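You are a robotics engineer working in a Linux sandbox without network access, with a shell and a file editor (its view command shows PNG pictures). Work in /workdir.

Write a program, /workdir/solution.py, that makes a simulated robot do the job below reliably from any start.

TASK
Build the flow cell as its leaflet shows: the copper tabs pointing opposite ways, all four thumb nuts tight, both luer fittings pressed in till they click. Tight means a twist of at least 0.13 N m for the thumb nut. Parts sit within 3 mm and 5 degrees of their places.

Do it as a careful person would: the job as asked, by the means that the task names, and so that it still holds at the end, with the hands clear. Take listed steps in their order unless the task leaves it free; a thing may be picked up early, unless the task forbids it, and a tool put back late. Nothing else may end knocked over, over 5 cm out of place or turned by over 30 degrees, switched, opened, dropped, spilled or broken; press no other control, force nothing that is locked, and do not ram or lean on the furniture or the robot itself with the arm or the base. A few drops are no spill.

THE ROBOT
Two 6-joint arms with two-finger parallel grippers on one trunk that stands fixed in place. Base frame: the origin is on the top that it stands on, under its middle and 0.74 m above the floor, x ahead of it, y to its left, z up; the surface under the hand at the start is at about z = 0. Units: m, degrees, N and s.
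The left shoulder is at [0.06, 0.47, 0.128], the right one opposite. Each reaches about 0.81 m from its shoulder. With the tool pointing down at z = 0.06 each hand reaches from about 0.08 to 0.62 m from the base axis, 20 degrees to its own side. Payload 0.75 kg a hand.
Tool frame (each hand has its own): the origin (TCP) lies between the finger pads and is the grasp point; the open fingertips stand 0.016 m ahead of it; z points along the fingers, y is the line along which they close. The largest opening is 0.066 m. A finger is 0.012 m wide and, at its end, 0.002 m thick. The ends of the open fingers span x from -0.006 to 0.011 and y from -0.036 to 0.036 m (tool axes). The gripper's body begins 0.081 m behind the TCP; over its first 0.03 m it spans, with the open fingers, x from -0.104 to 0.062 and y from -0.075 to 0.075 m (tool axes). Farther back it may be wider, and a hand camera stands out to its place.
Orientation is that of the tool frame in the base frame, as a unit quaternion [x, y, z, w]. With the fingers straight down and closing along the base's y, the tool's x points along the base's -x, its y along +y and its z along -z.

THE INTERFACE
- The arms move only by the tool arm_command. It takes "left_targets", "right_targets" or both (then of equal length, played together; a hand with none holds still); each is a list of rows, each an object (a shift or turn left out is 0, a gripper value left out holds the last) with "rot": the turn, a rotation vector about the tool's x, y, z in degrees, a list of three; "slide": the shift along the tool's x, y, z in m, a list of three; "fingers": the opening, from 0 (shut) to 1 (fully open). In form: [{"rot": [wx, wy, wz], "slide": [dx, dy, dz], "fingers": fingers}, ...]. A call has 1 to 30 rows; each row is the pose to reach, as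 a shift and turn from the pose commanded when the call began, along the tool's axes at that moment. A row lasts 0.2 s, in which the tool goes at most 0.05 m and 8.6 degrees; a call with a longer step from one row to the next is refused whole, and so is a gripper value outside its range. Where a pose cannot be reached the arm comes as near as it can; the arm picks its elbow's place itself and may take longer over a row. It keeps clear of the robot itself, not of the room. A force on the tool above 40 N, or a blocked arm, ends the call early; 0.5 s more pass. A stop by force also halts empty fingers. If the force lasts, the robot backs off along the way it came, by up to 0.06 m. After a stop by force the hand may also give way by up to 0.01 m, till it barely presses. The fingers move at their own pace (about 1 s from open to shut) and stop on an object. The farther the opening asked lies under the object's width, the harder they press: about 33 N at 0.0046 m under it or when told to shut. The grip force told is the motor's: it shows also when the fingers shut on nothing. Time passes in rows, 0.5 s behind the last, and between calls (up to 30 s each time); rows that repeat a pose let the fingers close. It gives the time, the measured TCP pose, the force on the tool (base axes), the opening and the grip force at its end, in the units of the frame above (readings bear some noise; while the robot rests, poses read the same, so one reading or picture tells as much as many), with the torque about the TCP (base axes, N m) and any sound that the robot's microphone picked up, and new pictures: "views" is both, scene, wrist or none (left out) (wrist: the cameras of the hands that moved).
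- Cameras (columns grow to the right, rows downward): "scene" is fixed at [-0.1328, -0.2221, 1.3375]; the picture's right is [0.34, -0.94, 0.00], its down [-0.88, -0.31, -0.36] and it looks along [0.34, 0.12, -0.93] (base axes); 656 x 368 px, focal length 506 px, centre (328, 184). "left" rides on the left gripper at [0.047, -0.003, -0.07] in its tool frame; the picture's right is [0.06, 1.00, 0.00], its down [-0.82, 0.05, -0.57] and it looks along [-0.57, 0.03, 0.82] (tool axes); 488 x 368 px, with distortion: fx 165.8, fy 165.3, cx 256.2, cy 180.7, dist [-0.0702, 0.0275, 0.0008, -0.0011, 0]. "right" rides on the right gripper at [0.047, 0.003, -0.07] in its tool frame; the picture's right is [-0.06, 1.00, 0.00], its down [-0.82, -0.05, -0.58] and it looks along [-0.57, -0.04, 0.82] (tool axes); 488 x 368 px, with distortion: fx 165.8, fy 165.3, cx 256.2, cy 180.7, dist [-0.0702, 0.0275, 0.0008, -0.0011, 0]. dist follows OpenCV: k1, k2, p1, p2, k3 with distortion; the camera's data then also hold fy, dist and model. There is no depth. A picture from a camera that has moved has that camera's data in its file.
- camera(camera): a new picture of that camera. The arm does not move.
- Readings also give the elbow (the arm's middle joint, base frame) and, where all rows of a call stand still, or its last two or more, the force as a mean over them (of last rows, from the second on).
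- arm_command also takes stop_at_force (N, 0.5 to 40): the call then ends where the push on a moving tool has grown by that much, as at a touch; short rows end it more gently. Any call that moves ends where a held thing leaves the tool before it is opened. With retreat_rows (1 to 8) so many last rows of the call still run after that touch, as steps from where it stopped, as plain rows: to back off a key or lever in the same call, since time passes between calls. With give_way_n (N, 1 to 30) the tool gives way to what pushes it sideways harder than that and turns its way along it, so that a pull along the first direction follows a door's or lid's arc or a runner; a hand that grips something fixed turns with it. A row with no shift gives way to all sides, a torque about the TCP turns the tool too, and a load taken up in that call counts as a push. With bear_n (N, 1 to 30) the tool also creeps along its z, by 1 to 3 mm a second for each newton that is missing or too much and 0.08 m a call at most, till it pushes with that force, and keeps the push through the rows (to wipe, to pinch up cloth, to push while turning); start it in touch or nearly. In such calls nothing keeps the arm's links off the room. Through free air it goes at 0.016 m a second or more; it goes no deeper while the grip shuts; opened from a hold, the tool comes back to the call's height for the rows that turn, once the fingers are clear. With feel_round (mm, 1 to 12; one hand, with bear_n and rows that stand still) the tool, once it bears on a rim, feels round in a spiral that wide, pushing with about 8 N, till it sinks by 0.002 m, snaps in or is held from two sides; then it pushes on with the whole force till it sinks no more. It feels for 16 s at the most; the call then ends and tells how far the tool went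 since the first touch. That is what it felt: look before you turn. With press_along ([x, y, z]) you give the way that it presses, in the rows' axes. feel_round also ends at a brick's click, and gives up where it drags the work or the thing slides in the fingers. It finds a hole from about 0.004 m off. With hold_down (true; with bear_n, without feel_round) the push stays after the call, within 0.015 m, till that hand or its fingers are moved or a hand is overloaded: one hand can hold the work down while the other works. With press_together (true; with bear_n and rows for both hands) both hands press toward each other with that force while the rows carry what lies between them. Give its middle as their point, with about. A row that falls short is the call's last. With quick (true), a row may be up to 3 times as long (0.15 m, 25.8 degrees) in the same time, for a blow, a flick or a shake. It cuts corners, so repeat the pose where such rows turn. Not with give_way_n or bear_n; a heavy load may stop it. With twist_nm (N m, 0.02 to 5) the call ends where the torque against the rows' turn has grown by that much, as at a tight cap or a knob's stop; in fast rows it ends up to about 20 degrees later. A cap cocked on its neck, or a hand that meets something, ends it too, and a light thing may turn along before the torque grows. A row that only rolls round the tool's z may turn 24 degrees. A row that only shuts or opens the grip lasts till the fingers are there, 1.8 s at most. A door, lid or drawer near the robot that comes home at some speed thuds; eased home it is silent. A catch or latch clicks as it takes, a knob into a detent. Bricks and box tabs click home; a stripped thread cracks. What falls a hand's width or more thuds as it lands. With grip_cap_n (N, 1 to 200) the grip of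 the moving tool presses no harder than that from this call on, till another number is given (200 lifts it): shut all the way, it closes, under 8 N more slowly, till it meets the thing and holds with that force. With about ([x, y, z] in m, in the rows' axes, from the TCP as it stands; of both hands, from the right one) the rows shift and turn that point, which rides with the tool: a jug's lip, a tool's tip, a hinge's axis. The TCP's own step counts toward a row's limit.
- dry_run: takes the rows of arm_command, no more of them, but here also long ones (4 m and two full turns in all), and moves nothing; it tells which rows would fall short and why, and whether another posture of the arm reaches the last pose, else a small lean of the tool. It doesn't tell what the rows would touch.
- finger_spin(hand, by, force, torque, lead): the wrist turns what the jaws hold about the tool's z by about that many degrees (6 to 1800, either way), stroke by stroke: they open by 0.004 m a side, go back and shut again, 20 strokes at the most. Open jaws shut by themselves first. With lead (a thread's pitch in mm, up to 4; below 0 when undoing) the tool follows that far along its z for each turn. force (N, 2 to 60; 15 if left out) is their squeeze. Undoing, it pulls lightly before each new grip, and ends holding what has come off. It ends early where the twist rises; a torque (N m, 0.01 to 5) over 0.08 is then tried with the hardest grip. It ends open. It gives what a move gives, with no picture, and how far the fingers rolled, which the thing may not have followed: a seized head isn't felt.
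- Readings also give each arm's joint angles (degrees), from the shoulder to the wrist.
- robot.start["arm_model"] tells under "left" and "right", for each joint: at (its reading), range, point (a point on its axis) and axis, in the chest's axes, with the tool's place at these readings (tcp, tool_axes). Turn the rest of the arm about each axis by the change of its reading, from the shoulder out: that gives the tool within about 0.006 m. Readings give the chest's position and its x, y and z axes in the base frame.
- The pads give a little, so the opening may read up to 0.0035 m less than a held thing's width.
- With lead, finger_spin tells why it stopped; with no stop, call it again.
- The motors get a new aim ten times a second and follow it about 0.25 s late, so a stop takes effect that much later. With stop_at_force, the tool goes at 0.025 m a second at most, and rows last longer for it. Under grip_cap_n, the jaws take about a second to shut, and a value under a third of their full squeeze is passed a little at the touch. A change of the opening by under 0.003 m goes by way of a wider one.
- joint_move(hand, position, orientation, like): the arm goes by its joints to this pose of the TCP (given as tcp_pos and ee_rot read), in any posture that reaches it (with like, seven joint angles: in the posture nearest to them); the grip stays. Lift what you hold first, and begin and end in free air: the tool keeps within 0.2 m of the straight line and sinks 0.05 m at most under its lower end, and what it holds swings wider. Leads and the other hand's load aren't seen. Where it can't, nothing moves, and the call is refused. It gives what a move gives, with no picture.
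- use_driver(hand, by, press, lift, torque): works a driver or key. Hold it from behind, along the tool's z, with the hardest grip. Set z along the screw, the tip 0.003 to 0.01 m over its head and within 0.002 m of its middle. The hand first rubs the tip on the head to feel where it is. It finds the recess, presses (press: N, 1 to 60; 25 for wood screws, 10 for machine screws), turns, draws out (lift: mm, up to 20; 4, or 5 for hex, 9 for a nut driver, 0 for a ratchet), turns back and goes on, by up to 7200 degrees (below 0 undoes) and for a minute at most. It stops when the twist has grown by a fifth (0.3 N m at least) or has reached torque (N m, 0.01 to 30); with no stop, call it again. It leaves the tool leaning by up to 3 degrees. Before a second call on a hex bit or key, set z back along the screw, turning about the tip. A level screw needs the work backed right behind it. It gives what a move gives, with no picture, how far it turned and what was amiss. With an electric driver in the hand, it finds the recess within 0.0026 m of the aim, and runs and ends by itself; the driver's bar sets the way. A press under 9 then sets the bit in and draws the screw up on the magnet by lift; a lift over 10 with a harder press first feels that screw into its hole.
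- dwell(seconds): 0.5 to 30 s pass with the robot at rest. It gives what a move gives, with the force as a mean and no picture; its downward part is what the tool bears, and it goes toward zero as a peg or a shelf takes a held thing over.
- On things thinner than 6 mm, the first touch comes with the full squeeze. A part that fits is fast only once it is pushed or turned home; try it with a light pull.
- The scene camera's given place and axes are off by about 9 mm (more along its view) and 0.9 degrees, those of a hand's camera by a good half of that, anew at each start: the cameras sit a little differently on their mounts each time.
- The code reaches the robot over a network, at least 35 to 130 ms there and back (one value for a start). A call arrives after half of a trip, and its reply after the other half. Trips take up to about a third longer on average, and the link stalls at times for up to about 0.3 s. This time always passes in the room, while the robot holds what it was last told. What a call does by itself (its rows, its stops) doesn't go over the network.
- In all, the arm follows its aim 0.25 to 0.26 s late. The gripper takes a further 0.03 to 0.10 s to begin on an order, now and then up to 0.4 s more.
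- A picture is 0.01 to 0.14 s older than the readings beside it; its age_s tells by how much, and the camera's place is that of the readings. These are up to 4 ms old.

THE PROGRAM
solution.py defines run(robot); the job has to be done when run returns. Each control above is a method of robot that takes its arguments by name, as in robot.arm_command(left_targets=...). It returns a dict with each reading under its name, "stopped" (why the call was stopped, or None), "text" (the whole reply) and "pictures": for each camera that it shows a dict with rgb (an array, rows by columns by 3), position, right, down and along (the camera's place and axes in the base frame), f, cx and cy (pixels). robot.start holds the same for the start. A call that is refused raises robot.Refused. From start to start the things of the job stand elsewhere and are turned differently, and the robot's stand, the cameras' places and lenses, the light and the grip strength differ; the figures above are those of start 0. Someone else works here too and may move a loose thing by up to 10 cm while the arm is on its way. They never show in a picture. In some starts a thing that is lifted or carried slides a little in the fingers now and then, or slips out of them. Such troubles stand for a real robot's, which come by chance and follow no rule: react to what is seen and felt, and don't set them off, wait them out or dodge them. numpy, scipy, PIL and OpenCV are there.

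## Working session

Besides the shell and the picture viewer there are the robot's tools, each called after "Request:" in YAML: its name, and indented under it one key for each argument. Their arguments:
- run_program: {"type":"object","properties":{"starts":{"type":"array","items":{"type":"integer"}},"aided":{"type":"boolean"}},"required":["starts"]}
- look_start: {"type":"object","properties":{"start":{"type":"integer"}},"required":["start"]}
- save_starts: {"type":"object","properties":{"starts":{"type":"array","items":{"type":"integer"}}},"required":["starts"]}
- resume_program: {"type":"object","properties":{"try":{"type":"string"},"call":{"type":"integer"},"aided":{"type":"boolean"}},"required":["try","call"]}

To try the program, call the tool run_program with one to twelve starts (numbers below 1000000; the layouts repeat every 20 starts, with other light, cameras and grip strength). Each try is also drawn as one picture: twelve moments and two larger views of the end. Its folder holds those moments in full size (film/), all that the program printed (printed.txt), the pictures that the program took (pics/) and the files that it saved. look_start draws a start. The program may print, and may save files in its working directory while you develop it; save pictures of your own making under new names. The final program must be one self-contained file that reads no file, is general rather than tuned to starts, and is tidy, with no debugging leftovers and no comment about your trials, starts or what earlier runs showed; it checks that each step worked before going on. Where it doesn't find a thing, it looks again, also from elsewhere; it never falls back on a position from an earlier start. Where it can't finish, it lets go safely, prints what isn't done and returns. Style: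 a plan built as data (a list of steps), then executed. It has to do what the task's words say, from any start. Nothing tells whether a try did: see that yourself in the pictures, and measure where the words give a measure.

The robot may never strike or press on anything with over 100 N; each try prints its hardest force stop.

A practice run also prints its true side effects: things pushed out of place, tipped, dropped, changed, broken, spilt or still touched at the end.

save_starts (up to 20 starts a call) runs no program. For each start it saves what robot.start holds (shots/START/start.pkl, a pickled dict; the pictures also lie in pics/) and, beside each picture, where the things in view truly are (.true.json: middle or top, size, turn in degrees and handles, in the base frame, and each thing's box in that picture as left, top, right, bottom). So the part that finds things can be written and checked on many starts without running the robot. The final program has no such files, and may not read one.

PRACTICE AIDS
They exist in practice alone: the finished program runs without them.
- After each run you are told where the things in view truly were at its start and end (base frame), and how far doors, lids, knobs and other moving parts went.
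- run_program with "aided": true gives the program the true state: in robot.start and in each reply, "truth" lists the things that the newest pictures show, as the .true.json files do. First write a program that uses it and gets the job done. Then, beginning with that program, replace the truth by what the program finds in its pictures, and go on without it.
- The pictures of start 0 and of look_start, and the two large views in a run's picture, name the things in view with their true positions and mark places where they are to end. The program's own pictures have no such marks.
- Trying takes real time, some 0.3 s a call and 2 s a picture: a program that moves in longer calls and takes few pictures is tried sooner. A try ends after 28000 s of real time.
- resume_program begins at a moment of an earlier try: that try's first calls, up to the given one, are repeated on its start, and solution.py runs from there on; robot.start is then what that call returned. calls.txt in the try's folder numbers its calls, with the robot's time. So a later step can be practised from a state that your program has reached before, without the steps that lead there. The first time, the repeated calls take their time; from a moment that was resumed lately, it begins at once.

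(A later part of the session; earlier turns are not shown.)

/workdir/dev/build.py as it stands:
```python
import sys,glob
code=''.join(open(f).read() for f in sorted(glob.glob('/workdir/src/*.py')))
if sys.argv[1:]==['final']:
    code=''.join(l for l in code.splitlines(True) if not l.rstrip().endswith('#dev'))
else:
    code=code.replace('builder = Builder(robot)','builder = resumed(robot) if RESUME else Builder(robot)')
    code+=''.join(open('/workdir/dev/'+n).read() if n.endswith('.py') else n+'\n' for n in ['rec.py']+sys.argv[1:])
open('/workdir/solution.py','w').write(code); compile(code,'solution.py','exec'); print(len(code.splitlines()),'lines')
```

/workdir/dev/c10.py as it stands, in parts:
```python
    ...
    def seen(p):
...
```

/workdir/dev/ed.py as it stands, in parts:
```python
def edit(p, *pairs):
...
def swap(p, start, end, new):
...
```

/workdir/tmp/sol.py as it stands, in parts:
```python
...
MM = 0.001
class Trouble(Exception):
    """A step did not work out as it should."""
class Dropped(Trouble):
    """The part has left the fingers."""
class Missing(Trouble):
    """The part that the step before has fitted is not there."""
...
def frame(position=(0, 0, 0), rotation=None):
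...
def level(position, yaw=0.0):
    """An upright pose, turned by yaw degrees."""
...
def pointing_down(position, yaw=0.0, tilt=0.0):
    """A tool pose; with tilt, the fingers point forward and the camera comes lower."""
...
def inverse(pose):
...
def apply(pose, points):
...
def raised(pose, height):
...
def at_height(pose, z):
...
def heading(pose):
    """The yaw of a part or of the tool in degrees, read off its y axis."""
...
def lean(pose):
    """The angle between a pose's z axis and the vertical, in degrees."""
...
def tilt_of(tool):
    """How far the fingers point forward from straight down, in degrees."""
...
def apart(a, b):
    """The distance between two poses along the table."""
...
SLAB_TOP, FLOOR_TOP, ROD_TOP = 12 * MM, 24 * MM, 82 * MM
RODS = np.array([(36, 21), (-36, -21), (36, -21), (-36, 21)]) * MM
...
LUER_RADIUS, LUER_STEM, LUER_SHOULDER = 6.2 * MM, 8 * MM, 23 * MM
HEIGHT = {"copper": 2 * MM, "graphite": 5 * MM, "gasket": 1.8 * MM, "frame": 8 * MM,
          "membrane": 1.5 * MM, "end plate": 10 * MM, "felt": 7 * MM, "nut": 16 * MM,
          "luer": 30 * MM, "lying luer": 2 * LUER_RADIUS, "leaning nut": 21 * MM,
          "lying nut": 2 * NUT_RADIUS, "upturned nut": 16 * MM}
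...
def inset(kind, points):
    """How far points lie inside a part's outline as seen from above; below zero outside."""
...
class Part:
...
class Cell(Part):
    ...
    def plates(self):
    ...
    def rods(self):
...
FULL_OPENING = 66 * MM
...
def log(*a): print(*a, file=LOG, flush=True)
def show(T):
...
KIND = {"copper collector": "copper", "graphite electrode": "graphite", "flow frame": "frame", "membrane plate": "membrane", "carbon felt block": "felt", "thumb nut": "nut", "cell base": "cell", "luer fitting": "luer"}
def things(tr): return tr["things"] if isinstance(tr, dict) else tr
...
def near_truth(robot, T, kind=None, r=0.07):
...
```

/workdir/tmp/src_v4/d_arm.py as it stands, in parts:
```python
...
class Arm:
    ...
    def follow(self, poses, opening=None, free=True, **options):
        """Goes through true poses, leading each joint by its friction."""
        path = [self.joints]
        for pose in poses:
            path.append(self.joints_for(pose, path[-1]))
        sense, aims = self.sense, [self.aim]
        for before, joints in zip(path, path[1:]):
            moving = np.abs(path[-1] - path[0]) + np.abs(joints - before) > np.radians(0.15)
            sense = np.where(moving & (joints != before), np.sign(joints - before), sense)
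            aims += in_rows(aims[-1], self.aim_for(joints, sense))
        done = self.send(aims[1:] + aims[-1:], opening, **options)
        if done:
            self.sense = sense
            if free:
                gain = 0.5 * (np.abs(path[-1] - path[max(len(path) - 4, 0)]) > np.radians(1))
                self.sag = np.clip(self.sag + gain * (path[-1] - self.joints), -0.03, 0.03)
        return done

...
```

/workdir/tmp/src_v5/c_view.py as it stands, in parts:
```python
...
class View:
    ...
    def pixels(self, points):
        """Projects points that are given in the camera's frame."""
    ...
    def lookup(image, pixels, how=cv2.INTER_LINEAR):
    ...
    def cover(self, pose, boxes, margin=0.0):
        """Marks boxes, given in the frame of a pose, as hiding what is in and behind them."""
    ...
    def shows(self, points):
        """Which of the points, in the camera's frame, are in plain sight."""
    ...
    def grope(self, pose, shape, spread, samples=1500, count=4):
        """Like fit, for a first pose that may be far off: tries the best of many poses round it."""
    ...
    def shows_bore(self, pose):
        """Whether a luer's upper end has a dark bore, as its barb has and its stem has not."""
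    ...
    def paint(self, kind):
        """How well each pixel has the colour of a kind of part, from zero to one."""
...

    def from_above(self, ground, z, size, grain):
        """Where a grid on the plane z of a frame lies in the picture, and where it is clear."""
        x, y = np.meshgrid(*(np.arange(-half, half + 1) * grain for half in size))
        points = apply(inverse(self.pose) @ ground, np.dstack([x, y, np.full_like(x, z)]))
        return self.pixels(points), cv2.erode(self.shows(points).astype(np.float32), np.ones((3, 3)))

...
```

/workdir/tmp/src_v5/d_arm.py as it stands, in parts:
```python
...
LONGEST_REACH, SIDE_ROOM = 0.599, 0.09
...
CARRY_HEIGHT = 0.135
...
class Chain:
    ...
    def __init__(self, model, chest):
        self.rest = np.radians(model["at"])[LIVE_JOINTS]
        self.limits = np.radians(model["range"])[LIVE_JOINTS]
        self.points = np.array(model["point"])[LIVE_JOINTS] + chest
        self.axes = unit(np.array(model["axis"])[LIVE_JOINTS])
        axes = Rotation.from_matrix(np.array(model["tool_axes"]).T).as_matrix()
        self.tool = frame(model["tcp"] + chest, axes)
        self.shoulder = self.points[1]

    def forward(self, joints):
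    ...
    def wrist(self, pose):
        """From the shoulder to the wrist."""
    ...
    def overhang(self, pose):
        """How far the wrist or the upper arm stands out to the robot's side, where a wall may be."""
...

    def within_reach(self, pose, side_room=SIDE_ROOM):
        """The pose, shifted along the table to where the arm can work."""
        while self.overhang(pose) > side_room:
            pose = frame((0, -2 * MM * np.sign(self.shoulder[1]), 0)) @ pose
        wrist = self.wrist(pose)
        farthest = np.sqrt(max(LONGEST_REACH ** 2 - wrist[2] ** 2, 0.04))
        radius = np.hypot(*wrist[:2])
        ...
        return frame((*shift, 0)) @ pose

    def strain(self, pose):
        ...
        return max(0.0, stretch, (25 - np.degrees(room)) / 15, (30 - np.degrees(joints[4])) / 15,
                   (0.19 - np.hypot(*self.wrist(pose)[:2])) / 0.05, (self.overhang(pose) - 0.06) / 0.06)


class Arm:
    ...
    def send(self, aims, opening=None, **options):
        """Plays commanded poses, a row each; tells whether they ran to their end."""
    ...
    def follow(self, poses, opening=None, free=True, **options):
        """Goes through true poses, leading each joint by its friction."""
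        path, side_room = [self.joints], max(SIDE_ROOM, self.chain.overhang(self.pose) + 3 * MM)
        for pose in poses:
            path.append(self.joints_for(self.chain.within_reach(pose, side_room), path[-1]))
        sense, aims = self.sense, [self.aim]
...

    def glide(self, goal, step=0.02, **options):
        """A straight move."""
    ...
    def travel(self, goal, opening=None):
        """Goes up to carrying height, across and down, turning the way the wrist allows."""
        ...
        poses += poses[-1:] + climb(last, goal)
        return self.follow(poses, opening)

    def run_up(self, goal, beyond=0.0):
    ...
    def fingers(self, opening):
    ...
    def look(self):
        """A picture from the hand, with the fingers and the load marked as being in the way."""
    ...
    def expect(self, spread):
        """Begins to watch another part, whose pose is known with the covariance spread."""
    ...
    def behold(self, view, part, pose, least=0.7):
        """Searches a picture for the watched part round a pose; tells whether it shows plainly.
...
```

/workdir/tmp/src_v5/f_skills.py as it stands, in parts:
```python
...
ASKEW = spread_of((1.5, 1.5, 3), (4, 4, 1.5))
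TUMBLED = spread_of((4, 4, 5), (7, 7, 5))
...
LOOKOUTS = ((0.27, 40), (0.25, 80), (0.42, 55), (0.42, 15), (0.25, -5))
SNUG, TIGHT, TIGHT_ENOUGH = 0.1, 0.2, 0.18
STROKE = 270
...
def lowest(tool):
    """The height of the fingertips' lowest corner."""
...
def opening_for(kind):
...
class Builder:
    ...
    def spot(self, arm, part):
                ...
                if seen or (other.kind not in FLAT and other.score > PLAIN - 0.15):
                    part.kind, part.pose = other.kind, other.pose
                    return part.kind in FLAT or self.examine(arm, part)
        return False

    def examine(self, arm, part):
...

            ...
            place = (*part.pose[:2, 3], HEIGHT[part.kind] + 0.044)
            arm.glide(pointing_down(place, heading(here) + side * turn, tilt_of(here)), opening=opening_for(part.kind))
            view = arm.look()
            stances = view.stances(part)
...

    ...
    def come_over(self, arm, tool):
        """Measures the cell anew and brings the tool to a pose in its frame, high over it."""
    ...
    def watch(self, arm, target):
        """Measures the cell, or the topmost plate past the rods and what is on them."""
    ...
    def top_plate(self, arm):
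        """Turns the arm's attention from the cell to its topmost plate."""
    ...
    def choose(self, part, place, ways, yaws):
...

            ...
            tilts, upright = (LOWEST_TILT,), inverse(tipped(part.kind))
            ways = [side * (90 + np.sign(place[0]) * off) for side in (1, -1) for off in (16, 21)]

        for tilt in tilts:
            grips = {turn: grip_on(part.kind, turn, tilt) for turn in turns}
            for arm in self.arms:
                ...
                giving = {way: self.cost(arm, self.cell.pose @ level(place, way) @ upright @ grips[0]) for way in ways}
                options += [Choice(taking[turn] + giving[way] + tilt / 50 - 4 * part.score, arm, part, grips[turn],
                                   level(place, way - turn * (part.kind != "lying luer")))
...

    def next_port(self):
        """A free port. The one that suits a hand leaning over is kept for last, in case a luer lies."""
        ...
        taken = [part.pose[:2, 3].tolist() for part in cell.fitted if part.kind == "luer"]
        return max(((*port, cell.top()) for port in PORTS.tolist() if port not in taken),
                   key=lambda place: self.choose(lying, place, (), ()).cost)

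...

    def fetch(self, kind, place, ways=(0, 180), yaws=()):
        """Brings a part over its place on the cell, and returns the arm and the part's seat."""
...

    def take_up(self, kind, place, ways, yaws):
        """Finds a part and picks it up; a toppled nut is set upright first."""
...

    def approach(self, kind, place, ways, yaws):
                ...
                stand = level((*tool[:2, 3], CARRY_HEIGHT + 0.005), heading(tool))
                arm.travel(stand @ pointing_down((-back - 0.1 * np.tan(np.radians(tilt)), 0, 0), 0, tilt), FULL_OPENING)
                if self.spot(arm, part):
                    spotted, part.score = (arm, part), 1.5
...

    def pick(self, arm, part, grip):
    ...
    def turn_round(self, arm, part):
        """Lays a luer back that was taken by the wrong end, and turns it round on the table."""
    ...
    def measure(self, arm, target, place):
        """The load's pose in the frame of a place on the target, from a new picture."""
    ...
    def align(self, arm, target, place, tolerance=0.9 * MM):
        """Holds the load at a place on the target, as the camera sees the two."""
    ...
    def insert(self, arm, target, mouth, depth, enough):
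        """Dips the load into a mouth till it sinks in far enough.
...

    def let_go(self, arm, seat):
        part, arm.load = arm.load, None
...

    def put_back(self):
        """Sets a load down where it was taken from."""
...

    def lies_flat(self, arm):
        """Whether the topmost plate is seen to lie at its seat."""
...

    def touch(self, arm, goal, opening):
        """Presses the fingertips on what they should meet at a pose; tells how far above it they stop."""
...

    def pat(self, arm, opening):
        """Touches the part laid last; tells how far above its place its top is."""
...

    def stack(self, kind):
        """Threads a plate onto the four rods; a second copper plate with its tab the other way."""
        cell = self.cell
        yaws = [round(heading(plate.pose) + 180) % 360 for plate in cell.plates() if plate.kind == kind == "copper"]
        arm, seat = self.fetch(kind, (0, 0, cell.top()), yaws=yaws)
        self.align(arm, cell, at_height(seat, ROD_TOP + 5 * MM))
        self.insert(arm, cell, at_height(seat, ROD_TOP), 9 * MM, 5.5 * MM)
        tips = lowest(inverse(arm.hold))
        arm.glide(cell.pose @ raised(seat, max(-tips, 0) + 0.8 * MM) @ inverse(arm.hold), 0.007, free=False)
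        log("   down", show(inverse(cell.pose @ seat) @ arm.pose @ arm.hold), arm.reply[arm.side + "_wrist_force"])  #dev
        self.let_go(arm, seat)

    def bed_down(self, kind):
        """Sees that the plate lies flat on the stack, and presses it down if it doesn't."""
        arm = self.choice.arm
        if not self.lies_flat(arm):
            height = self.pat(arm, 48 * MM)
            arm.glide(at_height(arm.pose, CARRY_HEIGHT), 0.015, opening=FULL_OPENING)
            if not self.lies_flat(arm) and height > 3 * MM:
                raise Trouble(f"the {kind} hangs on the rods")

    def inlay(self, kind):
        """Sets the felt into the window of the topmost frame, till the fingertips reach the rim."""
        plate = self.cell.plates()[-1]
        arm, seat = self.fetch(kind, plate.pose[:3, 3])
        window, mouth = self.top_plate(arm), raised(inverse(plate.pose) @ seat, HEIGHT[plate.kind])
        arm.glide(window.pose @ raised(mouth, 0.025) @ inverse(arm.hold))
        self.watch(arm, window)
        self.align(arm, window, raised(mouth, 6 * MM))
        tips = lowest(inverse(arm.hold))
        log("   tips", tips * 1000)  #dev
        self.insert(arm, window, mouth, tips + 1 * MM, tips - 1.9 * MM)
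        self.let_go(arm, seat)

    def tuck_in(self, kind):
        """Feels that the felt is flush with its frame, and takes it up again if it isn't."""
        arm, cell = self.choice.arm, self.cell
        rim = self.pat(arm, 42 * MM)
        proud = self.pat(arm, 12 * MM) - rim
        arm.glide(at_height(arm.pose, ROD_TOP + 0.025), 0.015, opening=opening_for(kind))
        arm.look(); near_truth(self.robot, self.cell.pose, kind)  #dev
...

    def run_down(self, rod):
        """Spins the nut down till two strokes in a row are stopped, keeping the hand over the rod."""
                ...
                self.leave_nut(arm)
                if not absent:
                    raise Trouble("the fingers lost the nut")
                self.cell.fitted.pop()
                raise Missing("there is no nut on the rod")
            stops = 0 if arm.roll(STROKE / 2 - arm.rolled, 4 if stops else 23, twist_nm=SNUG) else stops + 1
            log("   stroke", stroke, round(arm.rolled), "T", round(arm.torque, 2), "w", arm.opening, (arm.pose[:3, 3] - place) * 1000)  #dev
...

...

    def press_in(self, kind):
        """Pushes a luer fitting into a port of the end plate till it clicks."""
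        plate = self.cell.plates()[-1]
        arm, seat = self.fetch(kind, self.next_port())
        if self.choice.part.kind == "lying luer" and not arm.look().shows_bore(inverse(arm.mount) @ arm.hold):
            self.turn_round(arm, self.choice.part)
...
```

```bash
cd /workdir/dev; cat > /tmp/e8.py <<'E'
import sys; sys.path.insert(0,'/workdir/dev')
from ed import *
edit('d_arm.py',
("""        self.shoulder = self.points[1]
""","""        self.shoulder, self.side_room = self.points[1], SIDE_ROOM
"""),
('''    def within_reach(self, pose, side_room=SIDE_ROOM):
        """The pose, shifted along the table to where the arm can work."""
        while self.overhang(pose) > side_room:
            pose = frame((0, -2 * MM * np.sign(self.shoulder[1]), 0)) @ pose
        wrist''','''    def reckon_with(self, part):
        """Takes it that there is room for the wrist over a part that has been seen."""
        outward = (part.pose[1, 3] - self.shoulder[1]) * np.sign(self.shoulder[1])
        self.side_room = max(self.side_room, outward + 0.06)

    def tucked(self, pose, *needed):
        """The pose, shifted inward till the arm has room, or stands out no more than at a needed pose."""
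        room = max([self.side_room, *map(self.overhang, needed)])
        while self.overhang(pose) > room:
            pose = frame((0, -2 * MM * np.sign(self.shoulder[1]), 0)) @ pose
        return pose

    def within_reach(self, pose):
        """The pose, shifted along the table to where the arm can work."""
        wrist'''),
("""                   (0.19 - np.hypot(*self.wrist(pose)[:2])) / 0.05, (self.overhang(pose) - 0.06) / 0.06)""",
 """                   (0.19 - np.hypot(*self.wrist(pose)[:2])) / 0.05,
                   (self.overhang(pose) - self.side_room + 0.03) / 0.06)"""),
("""        path, side_room = [self.joints], max(SIDE_ROOM, self.chain.overhang(self.pose) + 3 * MM)
""","""        path = [self.joints]
"""),
("self.chain.within_reach(pose, side_room)","self.chain.within_reach(pose)"),
("""        return self.follow(poses, opening)
""","""        return self.follow([chain.tucked(pose, here, first, last, goal) for pose in poses], opening)
"""))
edit('c_view.py',
('''    def from_above(self, ground''','''    def shows_colour(self, pose, plate, below):
        """Whether the face of a plate has its own colour rather than that of what lies below it."""
        grid = np.dstack(np.meshgrid(np.linspace(-42, 42, 29), np.linspace(-18, 18, 13))) * MM
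        grid = grid[inset(plate.kind, grid) > 2 * MM]
        points = apply(pose, np.insert(grid, 2, HEIGHT[plate.kind], 1)[None])
        lead = self.lookup(self.paint(plate.kind) - self.paint(below.kind), self.pixels(points))
        log("   colour", plate.kind, round(np.average(lead, weights=self.shows(points) + 1e-6), 2))  #dev
        return np.average(lead, weights=self.shows(points) + 1e-6) > 0.1

    def from_above(self, ground'''))
edit('f_skills.py',
("SNUG, TIGHT, TIGHT_ENOUGH = 0.1, 0.2, 0.18","SNUG, TIGHT, TIGHT_ENOUGH = 0.1, 0.2, 0.16"),
("""                    part.kind, part.pose = other.kind, other.pose
""","""                    part.kind, part.pose = other.kind, other.pose
                    arm.chain.reckon_with(part)
"""),
("""            arm.glide(pointing_down(place, heading(here) + side * turn, tilt_of(here)), opening=opening_for(part.kind))
""","""            pose = pointing_down(place, heading(here) + side * turn, tilt_of(here))
            arm.glide(arm.chain.tucked(pose, here), opening=opening_for(part.kind))
"""),
("""                arm.travel(stand @ pointing_down((-back - 0.1 * np.tan(np.radians(tilt)), 0, 0), 0, tilt), FULL_OPENING)
""","""                stand = stand @ pointing_down((-back - 0.1 * np.tan(np.radians(tilt)), 0, 0), 0, tilt)
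                arm.travel(arm.chain.tucked(stand, tool), FULL_OPENING)
"""),
("""            ways = [side * (90 + np.sign(place[0]) * off) for side in (1, -1) for off in (16, 21)]

        for tilt in tilts:
""","""            ways = [side * (90 + np.sign(place[0]) * off) for side in (1, -1) for off in (16, 21)]
        for tilt in tilts:
            leaning = tilt / 50 + (part.kind == "luer" and tilt > 30)
"""),
("giving[way] + tilt / 50 - 4","giving[way] + leaning - 4"),
("""        return max(((*port, cell.top()) for port""","""        return max(((*port, cell.top() - LUER_STEM) for port"""),
)
swap('f_skills.py','    def fetch(self','    def take_up(','''    def fit(self, kind, place, lower, ways=(0, 180), yaws=()):
        """Brings a part over its place on the cell, lowers it in the given way and lets go of it.

        One that slips out right over its place counts as fitted too, since the next step checks that.
        """
        if not any(arm.load for arm in self.arms):
            self.take_up(kind, place, ways, yaws)
        arm, seat = self.choice.arm, self.choice.seat
        try:
            self.come_over(arm, at_height(seat, ROD_TOP + 0.025) @ inverse(arm.hold))
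            lower(arm, seat)
        except Dropped as trouble:
            if kind == "luer" or apart(arm.pose @ arm.hold, self.cell.pose @ seat) > 0.02:
                raise
            print(f"{trouble} over its place")
        arm.load = None
        arm.fingers(opening_for(kind) - 5 * MM * (kind == "luer"))
        self.cell.fitted.append(Part(kind, seat))
        arm.glide(at_height(arm.pose, CARRY_HEIGHT), 0.015)

    def retake(self, arm, height, least):
        """Takes the part fitted last up again, if it shows about so far above its place."""
        fitted = self.cell.fitted[-1]
        part, top = Part(fitted.kind, raised(self.cell.pose @ fitted.pose, height)), (0, 0, HEIGHT[fitted.kind])
        arm.expect(TUMBLED)
        if arm.behold(arm.look(), part, part.pose, least):
            flat = level(apply(part.pose, top) - top, heading(part.pose))
            self.pick(arm, part, inverse(part.pose) @ flat @ self.choice.grip)
            self.undo(f"the {part.kind} stood above its place")

    def undo(self, why):
        """Counts the part fitted last as not fitted."""
        self.cell.fitted.pop()
        raise Missing(why)

''')
swap('f_skills.py','    def let_go(self','    def put_back(','''    def lower_plate(self, arm, seat):
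        """Threads a plate onto the four rods, and takes it down till it or the fingertips meet the stack."""
        cell = self.cell
        self.align(arm, cell, at_height(seat, ROD_TOP + 5 * MM))
        self.insert(arm, cell, at_height(seat, ROD_TOP), 9 * MM, 5.5 * MM)
        tips = lowest(inverse(arm.hold))
        arm.glide(cell.pose @ raised(seat, max(-tips, 0) + 0.8 * MM) @ inverse(arm.hold), 0.007, free=False)
        log("   down", show(inverse(cell.pose @ seat) @ arm.pose @ arm.hold), arm.reply[arm.side + "_wrist_force"])  #dev

    def lower_felt(self, arm, seat):
        """Sets the felt into the window of the topmost frame, till the fingertips reach the rim."""
        plate = self.cell.plates()[-1]
        window, mouth = self.top_plate(arm), raised(inverse(plate.pose) @ seat, HEIGHT[plate.kind])
        arm.glide(window.pose @ raised(mouth, 0.025) @ inverse(arm.hold))
        self.watch(arm, window)
        self.align(arm, window, raised(mouth, 6 * MM))
        tips = lowest(inverse(arm.hold))
        log("   tips", tips * 1000)  #dev
        self.insert(arm, window, mouth, tips + 1 * MM, tips - 1.9 * MM)

    def lower_nut(self, arm, seat):
        """Slides a nut over the end of its rod, down to the thread."""
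        self.align(arm, self.cell, at_height(seat, ROD_TOP + 5 * MM))
        self.insert(arm, self.cell, at_height(seat, ROD_TOP), 7 * MM, 4 * MM)

    def lower_luer(self, arm, seat):
        """Pushes a luer into a port of the end plate till it clicks."""
        if self.choice.part.kind == "lying luer" and not arm.look().shows_bore(inverse(arm.mount) @ arm.hold):
            self.turn_round(arm, self.choice.part)
            raise Trouble("the luer lay the wrong way round")
        lid, mouth = self.top_plate(arm), raised(inverse(self.cell.plates()[-1].pose) @ seat, LUER_STEM)
        arm.glide(lid.pose @ raised(mouth, 0.015) @ inverse(arm.hold))
        self.watch(arm, lid)
        self.align(arm, lid, raised(mouth, 5 * MM))
        arm.sounds = ""
        self.insert(arm, lid, mouth, 6.5 * MM, 3.5 * MM)
        for _ in range(14):
            if "snap" in arm.sounds or arm.push > arm.idle + 21:
                break
            arm.send([raised(arm.aim, -depth * MM) for depth in (1, 2, 2)])
            log("   press", show(inverse(lid.pose @ mouth) @ arm.pose @ arm.hold), arm.push, arm.sounds)  #dev
        if "snap" not in arm.sounds or self.measure(arm, lid, mouth)[2, 3] > -4.5 * MM:
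            raise Trouble("no click was heard from the luer")

''')
swap('f_skills.py','    def lies_flat(self','    def touch(','''    def inspect_plate(self, arm):
        """Whether the topmost plate shows at all, and whether it is seen to lie flat at its seat."""
        cell, view = self.cell, arm.look()
        below, plate = [cell, *cell.plates()][-2:]
        view.cover(cell.pose, cell.rods())
        seat = inverse(view.pose) @ cell.pose @ plate.pose
        fit = view.grope(seat, plate.edges, ASKEW)
        miss = inverse(seat) @ fit.pose
        log("   CHECK", plate.kind, round(fit.support, 2), round(fit.shown, 2), show(miss))  #dev
        near_truth(self.robot, self.cell.pose, plate.kind)  #dev
        there = view.shows_colour(seat, plate, below)
        return there, there and fit.support > 0.65 and lean(miss) < 2 and np.linalg.norm(miss[:3, 3]) < 3.5 * MM

''')
swap('f_skills.py','    def stack(self','    def run_down(','''    def stack(self, kind):
        """Lays a plate on the stack; a second copper plate with its tab the other way."""
        cell = self.cell
        yaws = [round(heading(plate.pose) + 180) % 360 for plate in cell.plates() if plate.kind == kind == "copper"]
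        self.fit(kind, (0, 0, cell.top()), self.lower_plate, yaws=yaws)

    def bed_down(self, kind):
        """Sees that the plate lies flat on the stack, and presses it down if it doesn't."""
        arm, cell = self.choice.arm, self.cell
        there, flat = self.inspect_plate(arm)
        if flat:
            return
        self.come_over(arm, at_height(self.choice.seat @ self.choice.grip, CARRY_HEIGHT + 0.005))
        self.retake(arm, ROD_TOP - self.choice.seat[2, 3], 0.8)
        if not there and not self.inspect_plate(arm)[0]:
            self.undo(f"the {kind} isn't on the stack")
        height = self.pat(arm, 48 * MM)
        arm.glide(at_height(arm.pose, CARRY_HEIGHT), 0.015, opening=FULL_OPENING)
        if not self.inspect_plate(arm)[1] and height > 3 * MM:
            raise Trouble(f"the {kind} hangs on the rods")

    def inlay(self, kind):
        """Lays the felt into the topmost frame."""
        self.fit(kind, self.cell.plates()[-1].pose[:3, 3], self.lower_felt)

    def tuck_in(self, kind):
        """Feels that the felt is flush with its frame, and takes it up again if it isn't."""
        arm = self.choice.arm
        rim = self.pat(arm, 42 * MM)
        proud = self.pat(arm, 12 * MM) - rim
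        arm.glide(at_height(arm.pose, ROD_TOP + 0.025), 0.015, opening=opening_for(kind))
        arm.look(); near_truth(self.robot, self.cell.pose, kind)  #dev
        if proud < -2.8 * MM and rim < 2.8 * MM:
            self.undo("the frame is empty")
        if proud > 1.2 * MM or rim > 4 * MM:
            self.retake(arm, rim + proud, 0.6)
            raise Trouble("the felt stands out of the frame")

    def put_on(self, rod):
        """Sets a nut on a rod."""
        self.fit("nut", (*RODS[rod], ROD_TOP - 8 * MM), self.lower_nut, range(0, 360, 30))

''')
edit('f_skills.py',("""                if not absent:
                    raise Trouble("the fingers lost the nut")
                self.cell.fitted.pop()
                raise Missing("there is no nut on the rod")
""","""                if absent:
                    self.undo("there is no nut on the rod")
                raise Trouble("the fingers lost the nut")
"""))
swap('f_skills.py','    def press_in(self',None,'''    def press_in(self, kind):
        """Presses a luer fitting into a free port."""
        self.fit(kind, self.next_port(), self.lower_luer)
        self.choice.arm.look(); near_truth(self.robot, self.cell.pose, "luer")  #dev
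''')
E
python3 /tmp/e8.py; cd ..; python3 dev/build.py; grep -h "pat 0.042" runs/025*/trace.txt runs/027*/trace.txt runs/030*/trace.txt | tr -d '[]' | awk '{printf "%.1f ", $(NF-1)}'; grep -n "fetch\|let_go\|lies_flat" src/*
```

```text
2108 lines
0.8 0.1 -0.7 -0.7 -0.8 -1.0 -0.7 -0.7 0.3 -0.8 -0.8 0.3 0.5 0.4 -0.2 1.0 1.4 1.3 0.5 0.6 0.5 1.6 1.3 0.8 0.8 0.5 0.6 0.8 0.6 0.5 1.0 1.9 1.1 0.6 0.8 0.0 
```

```bash
cd /workdir/dev; cat > /tmp/e9.py <<'E'
import sys; sys.path.insert(0,'/workdir/dev')
from ed import *
swap('f_skills.py','    def retake(self','    def undo(','''    def retake(self, arm, height, least):
        """Takes the part fitted last up again, if it shows about so far above its place."""
        view, fitted = arm.look(), self.cell.fitted[-1]
        pose, top = raised(self.cell.pose @ fitted.pose, height), (0, 0, HEIGHT[fitted.kind])
        fit = view.grope(inverse(view.pose) @ pose, fitted.edges, TUMBLED)
        part = Part(fitted.kind, view.pose @ fit.pose)
        log("   retake", part.kind, round(fit.support, 2), round(fit.shown, 2), show(inverse(pose) @ part.pose))  #dev
        if fit.support > least and part.pose[2, 3] > pose[2, 3] - 8 * MM:
            flat = level(apply(part.pose, top) - top, heading(part.pose))
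            arm.expect(TUMBLED)
            self.pick(arm, part, inverse(part.pose) @ flat @ self.choice.grip)
            self.undo(f"the {part.kind} stood above its place")

''')
E
python3 /tmp/e9.py; cat > drop2.py <<'E'

# ---- deliberate releases over the cell
DONE_DROPS = set()
def _wrap(name):
    old = getattr(Builder, name)
    def new(s, arm, seat):
        key = len(s.cell.fitted)
        if key in DONE_DROPS: return old(s, arm, seat)
        DONE_DROPS.add(key)
        rng = np.random.default_rng(int(abs(s.robot.start["left_tcp_pos"][0]) * 1e4) + key)
        off = rng.choice([0, 1, 2.5, 5]) * MM; a = rng.uniform(0, 7); up = rng.choice([5, 5, 20]) * MM
        if name == "lower_nut": off *= 0.4; up = 3 * MM
        z = seat[2, 3] + 0.018 if name == "lower_felt" else ROD_TOP + up
        s.align(arm, s.cell, at_height(seat, z) @ frame((off * np.cos(a), off * np.sin(a), 0)))
        part, arm.load = arm.load, None
        arm.fingers(opening_for(part.kind)); s.robot.dwell(seconds=1.0)
        s.robot.camera(camera=arm.side)
        log("   RELEASED", part.kind, off * 1e3, up * 1e3, [(np.round(np.array(t["centre"]) * 1000).astype(int).tolist(), t["tilt"]) for t in things(s.robot.truth or []) if KIND.get(t["name"], t["name"]) == part.kind])
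        raise Dropped(f"the {part.kind} was released")
    setattr(Builder, name, new)
for n in ("lower_plate", "lower_felt", "lower_nut"): _wrap(n)
PLAN = [st for st in PLAN if st[0] not in ("tighten", "press_in")][:-4]
E
cd ..; python3 dev/build.py drop2.py
```

```text
2133 lines
```

Request:
run_program:
  starts: [220,221,222,228]
  aided: true

```text
start 220: the program ran to its end; ended at 456 s after 210 calls; force stops 0; side effects: none; picture: runs/031_start220/film.png
truly, at the start (base frame, m): cell base middle [0.305, -0.03, 0.041], turned -90.0 degrees; copper collector middle [0.229, 0.242, 0.016], turned 97.0 degrees; graphite electrode middle [0.14, -0.186, 0.018], turned -84.0 degrees; gasket middle [0.335, 0.119, 0.016], turned -83.0 degrees; flow frame middle [0.245, 0.108, 0.019], turned -83.0 degrees; membrane plate middle [0.153, -0.31, 0.016], turned -84.0 degrees; flow frame middle [0.23, -0.177, 0.019], turned -84.0 degrees; gasket middle [0.409, 0.254, 0.016], turned -83.0 degrees; graphite electrode middle [0.424, 0.13, 0.018], turned -83.0 degrees; copper collector middle [0.244, -0.311, 0.016], turned -84.0 degrees; end plate middle [0.32, 0.243, 0.02], turned -83.0 degrees; carbon felt block middle [0.319, -0.167, 0.019], turned -84.0 degrees; thumb nut middle [0.418, -0.017, 0.008], turned -139.0 degrees; thumb nut middle [0.168, -0.009, 0.008], turned -121.0 degrees; thumb nut middle [0.409, -0.242, 0.008], turned 90.0 degrees; thumb nut middle [0.221, 0.003, 0.008], turned 112.0 degrees
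truly, at the end (base frame, m): cell base middle [0.305, -0.03, 0.041], turned -90.0 degrees; copper collector middle [0.229, 0.242, 0.016], turned 97.0 degrees; graphite electrode middle [0.305, -0.031, 0.029], turned -90.0 degrees; gasket middle [0.305, -0.029, 0.032], turned -90.0 degrees; flow frame middle [0.245, 0.108, 0.019], turned -83.0 degrees; membrane plate middle [0.302, -0.03, 0.082], turned -89.0 degrees; flow frame middle [0.305, -0.029, 0.037], turned -90.0 degrees; gasket middle [0.409, 0.254, 0.016], turned -83.0 degrees; graphite electrode middle [0.424, 0.13, 0.018], turned -83.0 degrees; copper collector middle [0.306, -0.041, 0.025], turned -90.0 degrees; end plate middle [0.32, 0.243, 0.02], turned -83.0 degrees; carbon felt block middle [0.319, -0.167, 0.019], turned -84.0 degrees; thumb nut middle [0.418, -0.017, 0.008], turned -139.0 degrees; thumb nut middle [0.168, -0.009, 0.008], turned -121.0 degrees; thumb nut middle [0.409, -0.242, 0.008], turned 90.0 degrees; thumb nut middle [0.221, 0.003, 0.008], turned 112.0 degrees
the copper was released over its place
the graphite was released over its place
the gasket was released over its place
the frame was released over its place
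the membrane was released over its place
bed_down membrane: the base isn't where it was
bed_down membrane: the base isn't where it was
bed_down membrane: the base isn't where it was
bed_down membrane: the base isn't where it was
bed_down membrane: the base isn't where it was
bed_down membrane: the base isn't where it was
Not done: bed_down membrane, stack frame, bed_down frame, inlay felt, tuck_in felt, stack gasket, bed_down gasket, stack graphite, bed_down graphite, stack copper, bed_down copper, stack end plate, bed_down end plate, put_on 0, run_down 0, put_on 1, run_down 1

start 221: the program ran to its end; ended at 504 s after 235 calls; force stops 0; side effects: none; picture: runs/031_start221/film.png
truly, at the start (base frame, m): cell base middle [0.239, -0.125, 0.041], turned -89.0 degrees; copper collector middle [0.234, 0.219, 0.016], turned 70.0 degrees; graphite electrode middle [0.26, -0.275, 0.018], turned -90.0 degrees; gasket middle [0.273, 0.062, 0.016], turned -110.0 degrees; flow frame middle [0.188, 0.092, 0.019], turned -110.0 degrees; membrane plate middle [0.26, -0.4, 0.016], turned -90.0 degrees; flow frame middle [0.35, -0.275, 0.019], turned -90.0 degrees; gasket middle [0.4, 0.149, 0.016], turned -110.0 degrees; graphite electrode middle [0.357, 0.031, 0.018], turned -110.0 degrees; copper collector middle [0.35, -0.41, 0.016], turned -90.0 degrees; end plate middle [0.315, 0.179, 0.02], turned -110.0 degrees; carbon felt block middle [0.44, -0.275, 0.019], turned -90.0 degrees; thumb nut middle [0.395, -0.177, 0.008], turned 164.0 degrees; thumb nut middle [0.465, -0.164, 0.008], turned 155.0 degrees; thumb nut middle [0.319, -0.175, 0.008], turned 44.0 degrees; thumb nut middle [0.365, -0.112, 0.008], turned 125.0 degrees
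truly, at the end (base frame, m): cell base middle [0.239, -0.125, 0.041], turned -89.0 degrees; copper collector middle [0.239, -0.115, 0.025], turned 92.0 degrees; graphite electrode middle [0.239, -0.125, 0.029], turned -89.0 degrees; gasket middle [0.239, -0.13, 0.083], turned -90.0 degrees; flow frame middle [0.188, 0.092, 0.019], turned -110.0 degrees; membrane plate middle [0.26, -0.4, 0.016], turned -90.0 degrees; flow frame middle [0.35, -0.275, 0.019], turned -90.0 degrees; gasket middle [0.4, 0.149, 0.016], turned -110.0 degrees; graphite electrode middle [0.357, 0.031, 0.018], turned -110.0 degrees; copper collector middle [0.35, -0.41, 0.016], turned -90.0 degrees; end plate middle [0.315, 0.179, 0.02], turned -110.0 degrees; carbon felt block middle [0.44, -0.275, 0.019], turned -90.0 degrees; thumb nut middle [0.395, -0.177, 0.008], turned 164.0 degrees; thumb nut middle [0.465, -0.164, 0.008], turned 155.0 degrees; thumb nut middle [0.319, -0.175, 0.008], turned 44.0 degrees; thumb nut middle [0.365, -0.112, 0.008], turned 125.0 degrees
the copper was released over its place
bed_down copper: the base isn't where it was
bed_down copper: the base isn't where it was
bed_down copper: the base isn't where it was
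bed_down copper: the base isn't where it was
bed_down copper: the copper stood above its place
the graphite was released over its place
the gasket was released over its place
bed_down gasket: the base isn't where it was
bed_down gasket: the base isn't where it was
bed_down gasket: the base isn't where it was
bed_down gasket: the base isn't where it was
bed_down gasket: the base isn't where it was
bed_down gasket: the base isn't where it was
Not done: bed_down gasket, stack frame, bed_down frame, stack membrane, bed_down membrane, stack frame, bed_down frame, inlay felt, tuck_in felt, stack gasket, bed_down gasket, stack graphite, bed_down graphite, stack copper, bed_down copper, stack end plate, bed_down end plate, put_on 0, run_down 0, put_on 1, run_down 1

start 222: the program ran to its end; ended at 486 s after 232 calls; force stops 0; side effects: none; picture: runs/031_start222/film.png
truly, at the start (base frame, m): cell base middle [0.297, -0.04, 0.041], turned -94.0 degrees; copper collector middle [0.288, 0.243, 0.016], turned 88.0 degrees; graphite electrode middle [0.165, -0.179, 0.018], turned -93.0 degrees; gasket middle [0.373, 0.104, 0.016], turned -92.0 degrees; flow frame middle [0.283, 0.108, 0.019], turned -92.0 degrees; membrane plate middle [0.158, -0.304, 0.016], turned -93.0 degrees; flow frame middle [0.254, -0.184, 0.019], turned -93.0 degrees; gasket middle [0.468, 0.225, 0.016], turned -92.0 degrees; graphite electrode middle [0.462, 0.1, 0.018], turned -92.0 degrees; copper collector middle [0.247, -0.319, 0.016], turned -93.0 degrees; end plate middle [0.378, 0.229, 0.02], turned -92.0 degrees; carbon felt block middle [0.344, -0.189, 0.019], turned -93.0 degrees; thumb nut middle [0.175, -0.01, 0.008], turned 165.0 degrees; thumb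 nut middle [0.424, -0.052, 0.008], turned -76.0 degrees; thumb nut middle [0.144, 0.11, 0.008], turned -83.0 degrees; thumb nut middle [0.43, 0.002, 0.008], turned 177.0 degrees
truly, at the end (base frame, m): cell base middle [0.297, -0.04, 0.041], turned -94.0 degrees; copper collector middle [0.298, -0.03, 0.025], turned 86.0 degrees; graphite electrode middle [0.298, -0.04, 0.029], turned -94.0 degrees; gasket middle [0.297, -0.04, 0.032], turned -94.0 degrees; flow frame middle [0.283, 0.108, 0.019], turned -92.0 degrees; membrane plate middle [0.297, -0.035, 0.082], turned -94.0 degrees; flow frame middle [0.297, -0.039, 0.037], turned -94.0 degrees; gasket middle [0.468, 0.225, 0.016], turned -92.0 degrees; graphite electrode middle [0.462, 0.1, 0.018], turned -92.0 degrees; copper collector middle [0.247, -0.319, 0.016], turned -93.0 degrees; end plate middle [0.378, 0.229, 0.02], turned -92.0 degrees; carbon felt block middle [0.344, -0.189, 0.019], turned -93.0 degrees; thumb nut middle [0.175, -0.01, 0.008], turned 165.0 degrees; thumb nut middle [0.424, -0.052, 0.008], turned -76.0 degrees; thumb nut middle [0.144, 0.11, 0.008], turned -83.0 degrees; thumb nut middle [0.43, 0.002, 0.008], turned 177.0 degrees
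the copper was released over its place
the graphite was released over its place
bed_down graphite: the graphite stood above its place
the gasket was released over its place
the frame was released over its place
the membrane was released over its place
bed_down membrane: the base isn't where it was
bed_down membrane: the base isn't where it was
bed_down membrane: the base isn't where it was
bed_down membrane: the base isn't where it was
bed_down membrane: the base isn't where it was
bed_down membrane: the base isn't where it was
Not done: bed_down membrane, stack frame, bed_down frame, inlay felt, tuck_in felt, stack gasket, bed_down gasket, stack graphite, bed_down graphite, stack copper, bed_down copper, stack end plate, bed_down end plate, put_on 0, run_down 0, put_on 1, run_down 1

start 228: the program ran to its end; ended at 259 s after 106 calls; force stops 0; side effects: none; picture: runs/031_start228/film.png
truly, at the start (base frame, m): cell base middle [0.264, -0.028, 0.041], turned -80.0 degrees; copper collector middle [0.276, 0.272, 0.016], turned 95.0 degrees; graphite electrode middle [0.28, -0.172, 0.018], turned -92.0 degrees; gasket middle [0.378, 0.146, 0.016], turned -85.0 degrees; flow frame middle [0.288, 0.138, 0.019], turned -85.0 degrees; membrane plate middle [0.276, -0.297, 0.016], turned -92.0 degrees; flow frame middle [0.37, -0.174, 0.019], turned -92.0 degrees; gasket middle [0.456, 0.279, 0.016], turned -85.0 degrees; graphite electrode middle [0.468, 0.154, 0.018], turned -85.0 degrees; copper collector middle [0.366, -0.309, 0.016], turned -92.0 degrees; end plate middle [0.367, 0.271, 0.02], turned -85.0 degrees; carbon felt block middle [0.46, -0.177, 0.019], turned -92.0 degrees; thumb nut middle [0.459, -0.016, 0.008],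 turned -62.0 degrees; thumb nut middle [0.124, 0.134, 0.008], turned 129.0 degrees; thumb nut middle [0.36, -0.062, 0.008], turned 17.0 degrees; thumb nut middle [0.43, -0.076, 0.008], turned 130.0 degrees
truly, at the end (base frame, m): cell base middle [0.264, -0.028, 0.041], turned -80.0 degrees; copper collector middle [0.262, -0.015, 0.083], turned 100.0 degrees; graphite electrode middle [0.28, -0.172, 0.018], turned -92.0 degrees; gasket middle [0.378, 0.146, 0.016], turned -85.0 degrees; flow frame middle [0.288, 0.138, 0.019], turned -85.0 degrees; membrane plate middle [0.276, -0.297, 0.016], turned -92.0 degrees; flow frame middle [0.37, -0.174, 0.019], turned -92.0 degrees; gasket middle [0.456, 0.279, 0.016], turned -85.0 degrees; graphite electrode middle [0.468, 0.154, 0.018], turned -85.0 degrees; copper collector middle [0.366, -0.309, 0.016], turned -92.0 degrees; end plate middle [0.367, 0.271, 0.02], turned -85.0 degrees; carbon felt block middle [0.46, -0.177, 0.019], turned -92.0 degrees; thumb nut middle [0.459, -0.016, 0.008], turned -62.0 degrees; thumb nut middle [0.124, 0.134, 0.008], turned 129.0 degrees; thumb nut middle [0.36, -0.062, 0.008], turned 17.0 degrees; thumb nut middle [0.43, -0.076, 0.008], turned 130.0 degrees
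the copper was released over its place
bed_down copper: the base isn't where it was
bed_down copper: the base isn't where it was
bed_down copper: the base isn't where it was
bed_down copper: the base isn't where it was
bed_down copper: the base isn't where it was
bed_down copper: the base isn't where it was
Not done: bed_down copper, stack graphite, bed_down graphite, stack gasket, bed_down gasket, stack frame, bed_down frame, stack membrane, bed_down membrane, stack frame, bed_down frame, inlay felt, tuck_in felt, stack gasket, bed_down gasket, stack graphite, bed_down graphite, stack copper, bed_down copper, stack end plate, bed_down end plate, put_on 0, run_down 0, put_on 1, run_down 1
```

```bash
cd /workdir/dev; python3 - <<'E'
from ed import *
edit('f_skills.py',("""        self.come_over(arm, at_height(self.choice.seat @ self.choice.grip, CARRY_HEIGHT + 0.005))
        self.retake(arm, ROD_TOP - self.choice.seat[2, 3], 0.8)
""","""        self.retake(arm, ROD_TOP - self.choice.seat[2, 3], 0.75)
        self.come_over(arm, at_height(self.choice.seat @ self.choice.grip, CARRY_HEIGHT + 0.005))
"""))
E
cd ..; grep -h "retake\|RELEASED\|colour" runs/031_start22[12]/trace.txt | cut -c1-120 | head -30; python3 dev/build.py drop2.py
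```

```text
   RELEASED copper 5.0 20.0 [([244, -116, 83], 0), ([350, -410, 16], 0)]
   colour copper 0.99
   colour copper -0.0
   colour copper -0.0
   colour copper -0.0
   colour copper -0.0
   retake copper 0.99 0.86 [-4.8 -4.8  1.3 -0.3  0.5  0. ]
   colour copper 1.0
   RELEASED graphite 1.0 20.0 [([239, -125, 29], 0), ([357, 31, 18], 0)]
   colour graphite 0.82
   RELEASED gasket 5.0 5.0 [([239, -130, 83], 0), ([400, 149, 16], 0)]
   colour gasket -0.46
   colour gasket -0.85
   colour gasket -0.81
   colour gasket -0.83
   colour gasket -0.88
   colour gasket -0.85
   RELEASED copper 1.0 5.0 [([298, -30, 25], 0), ([247, -319, 16], 0)]
   colour copper 1.0
   RELEASED graphite 5.0 5.0 [([296, -36, 84], 0), ([462, 100, 18], 0)]
   colour graphite 0.72
   retake graphite 0.91 1.0 [-0.1  1.8  1.  -0.4  0.2  0.4]
   colour graphite 1.0
   RELEASED gasket 1.0 5.0 [([297, -40, 32], 0), ([468, 225, 16], 0)]
   colour gasket 1.0
   RELEASED frame 2.5 5.0 [([283, 108, 19], 0), ([297, -39, 37], 0)]
   colour frame 0.99
   RELEASED membrane 5.0 5.0 [([297, -35, 82], 0)]
   colour membrane 1.0
   colour membrane 0.51
2133 lines
```

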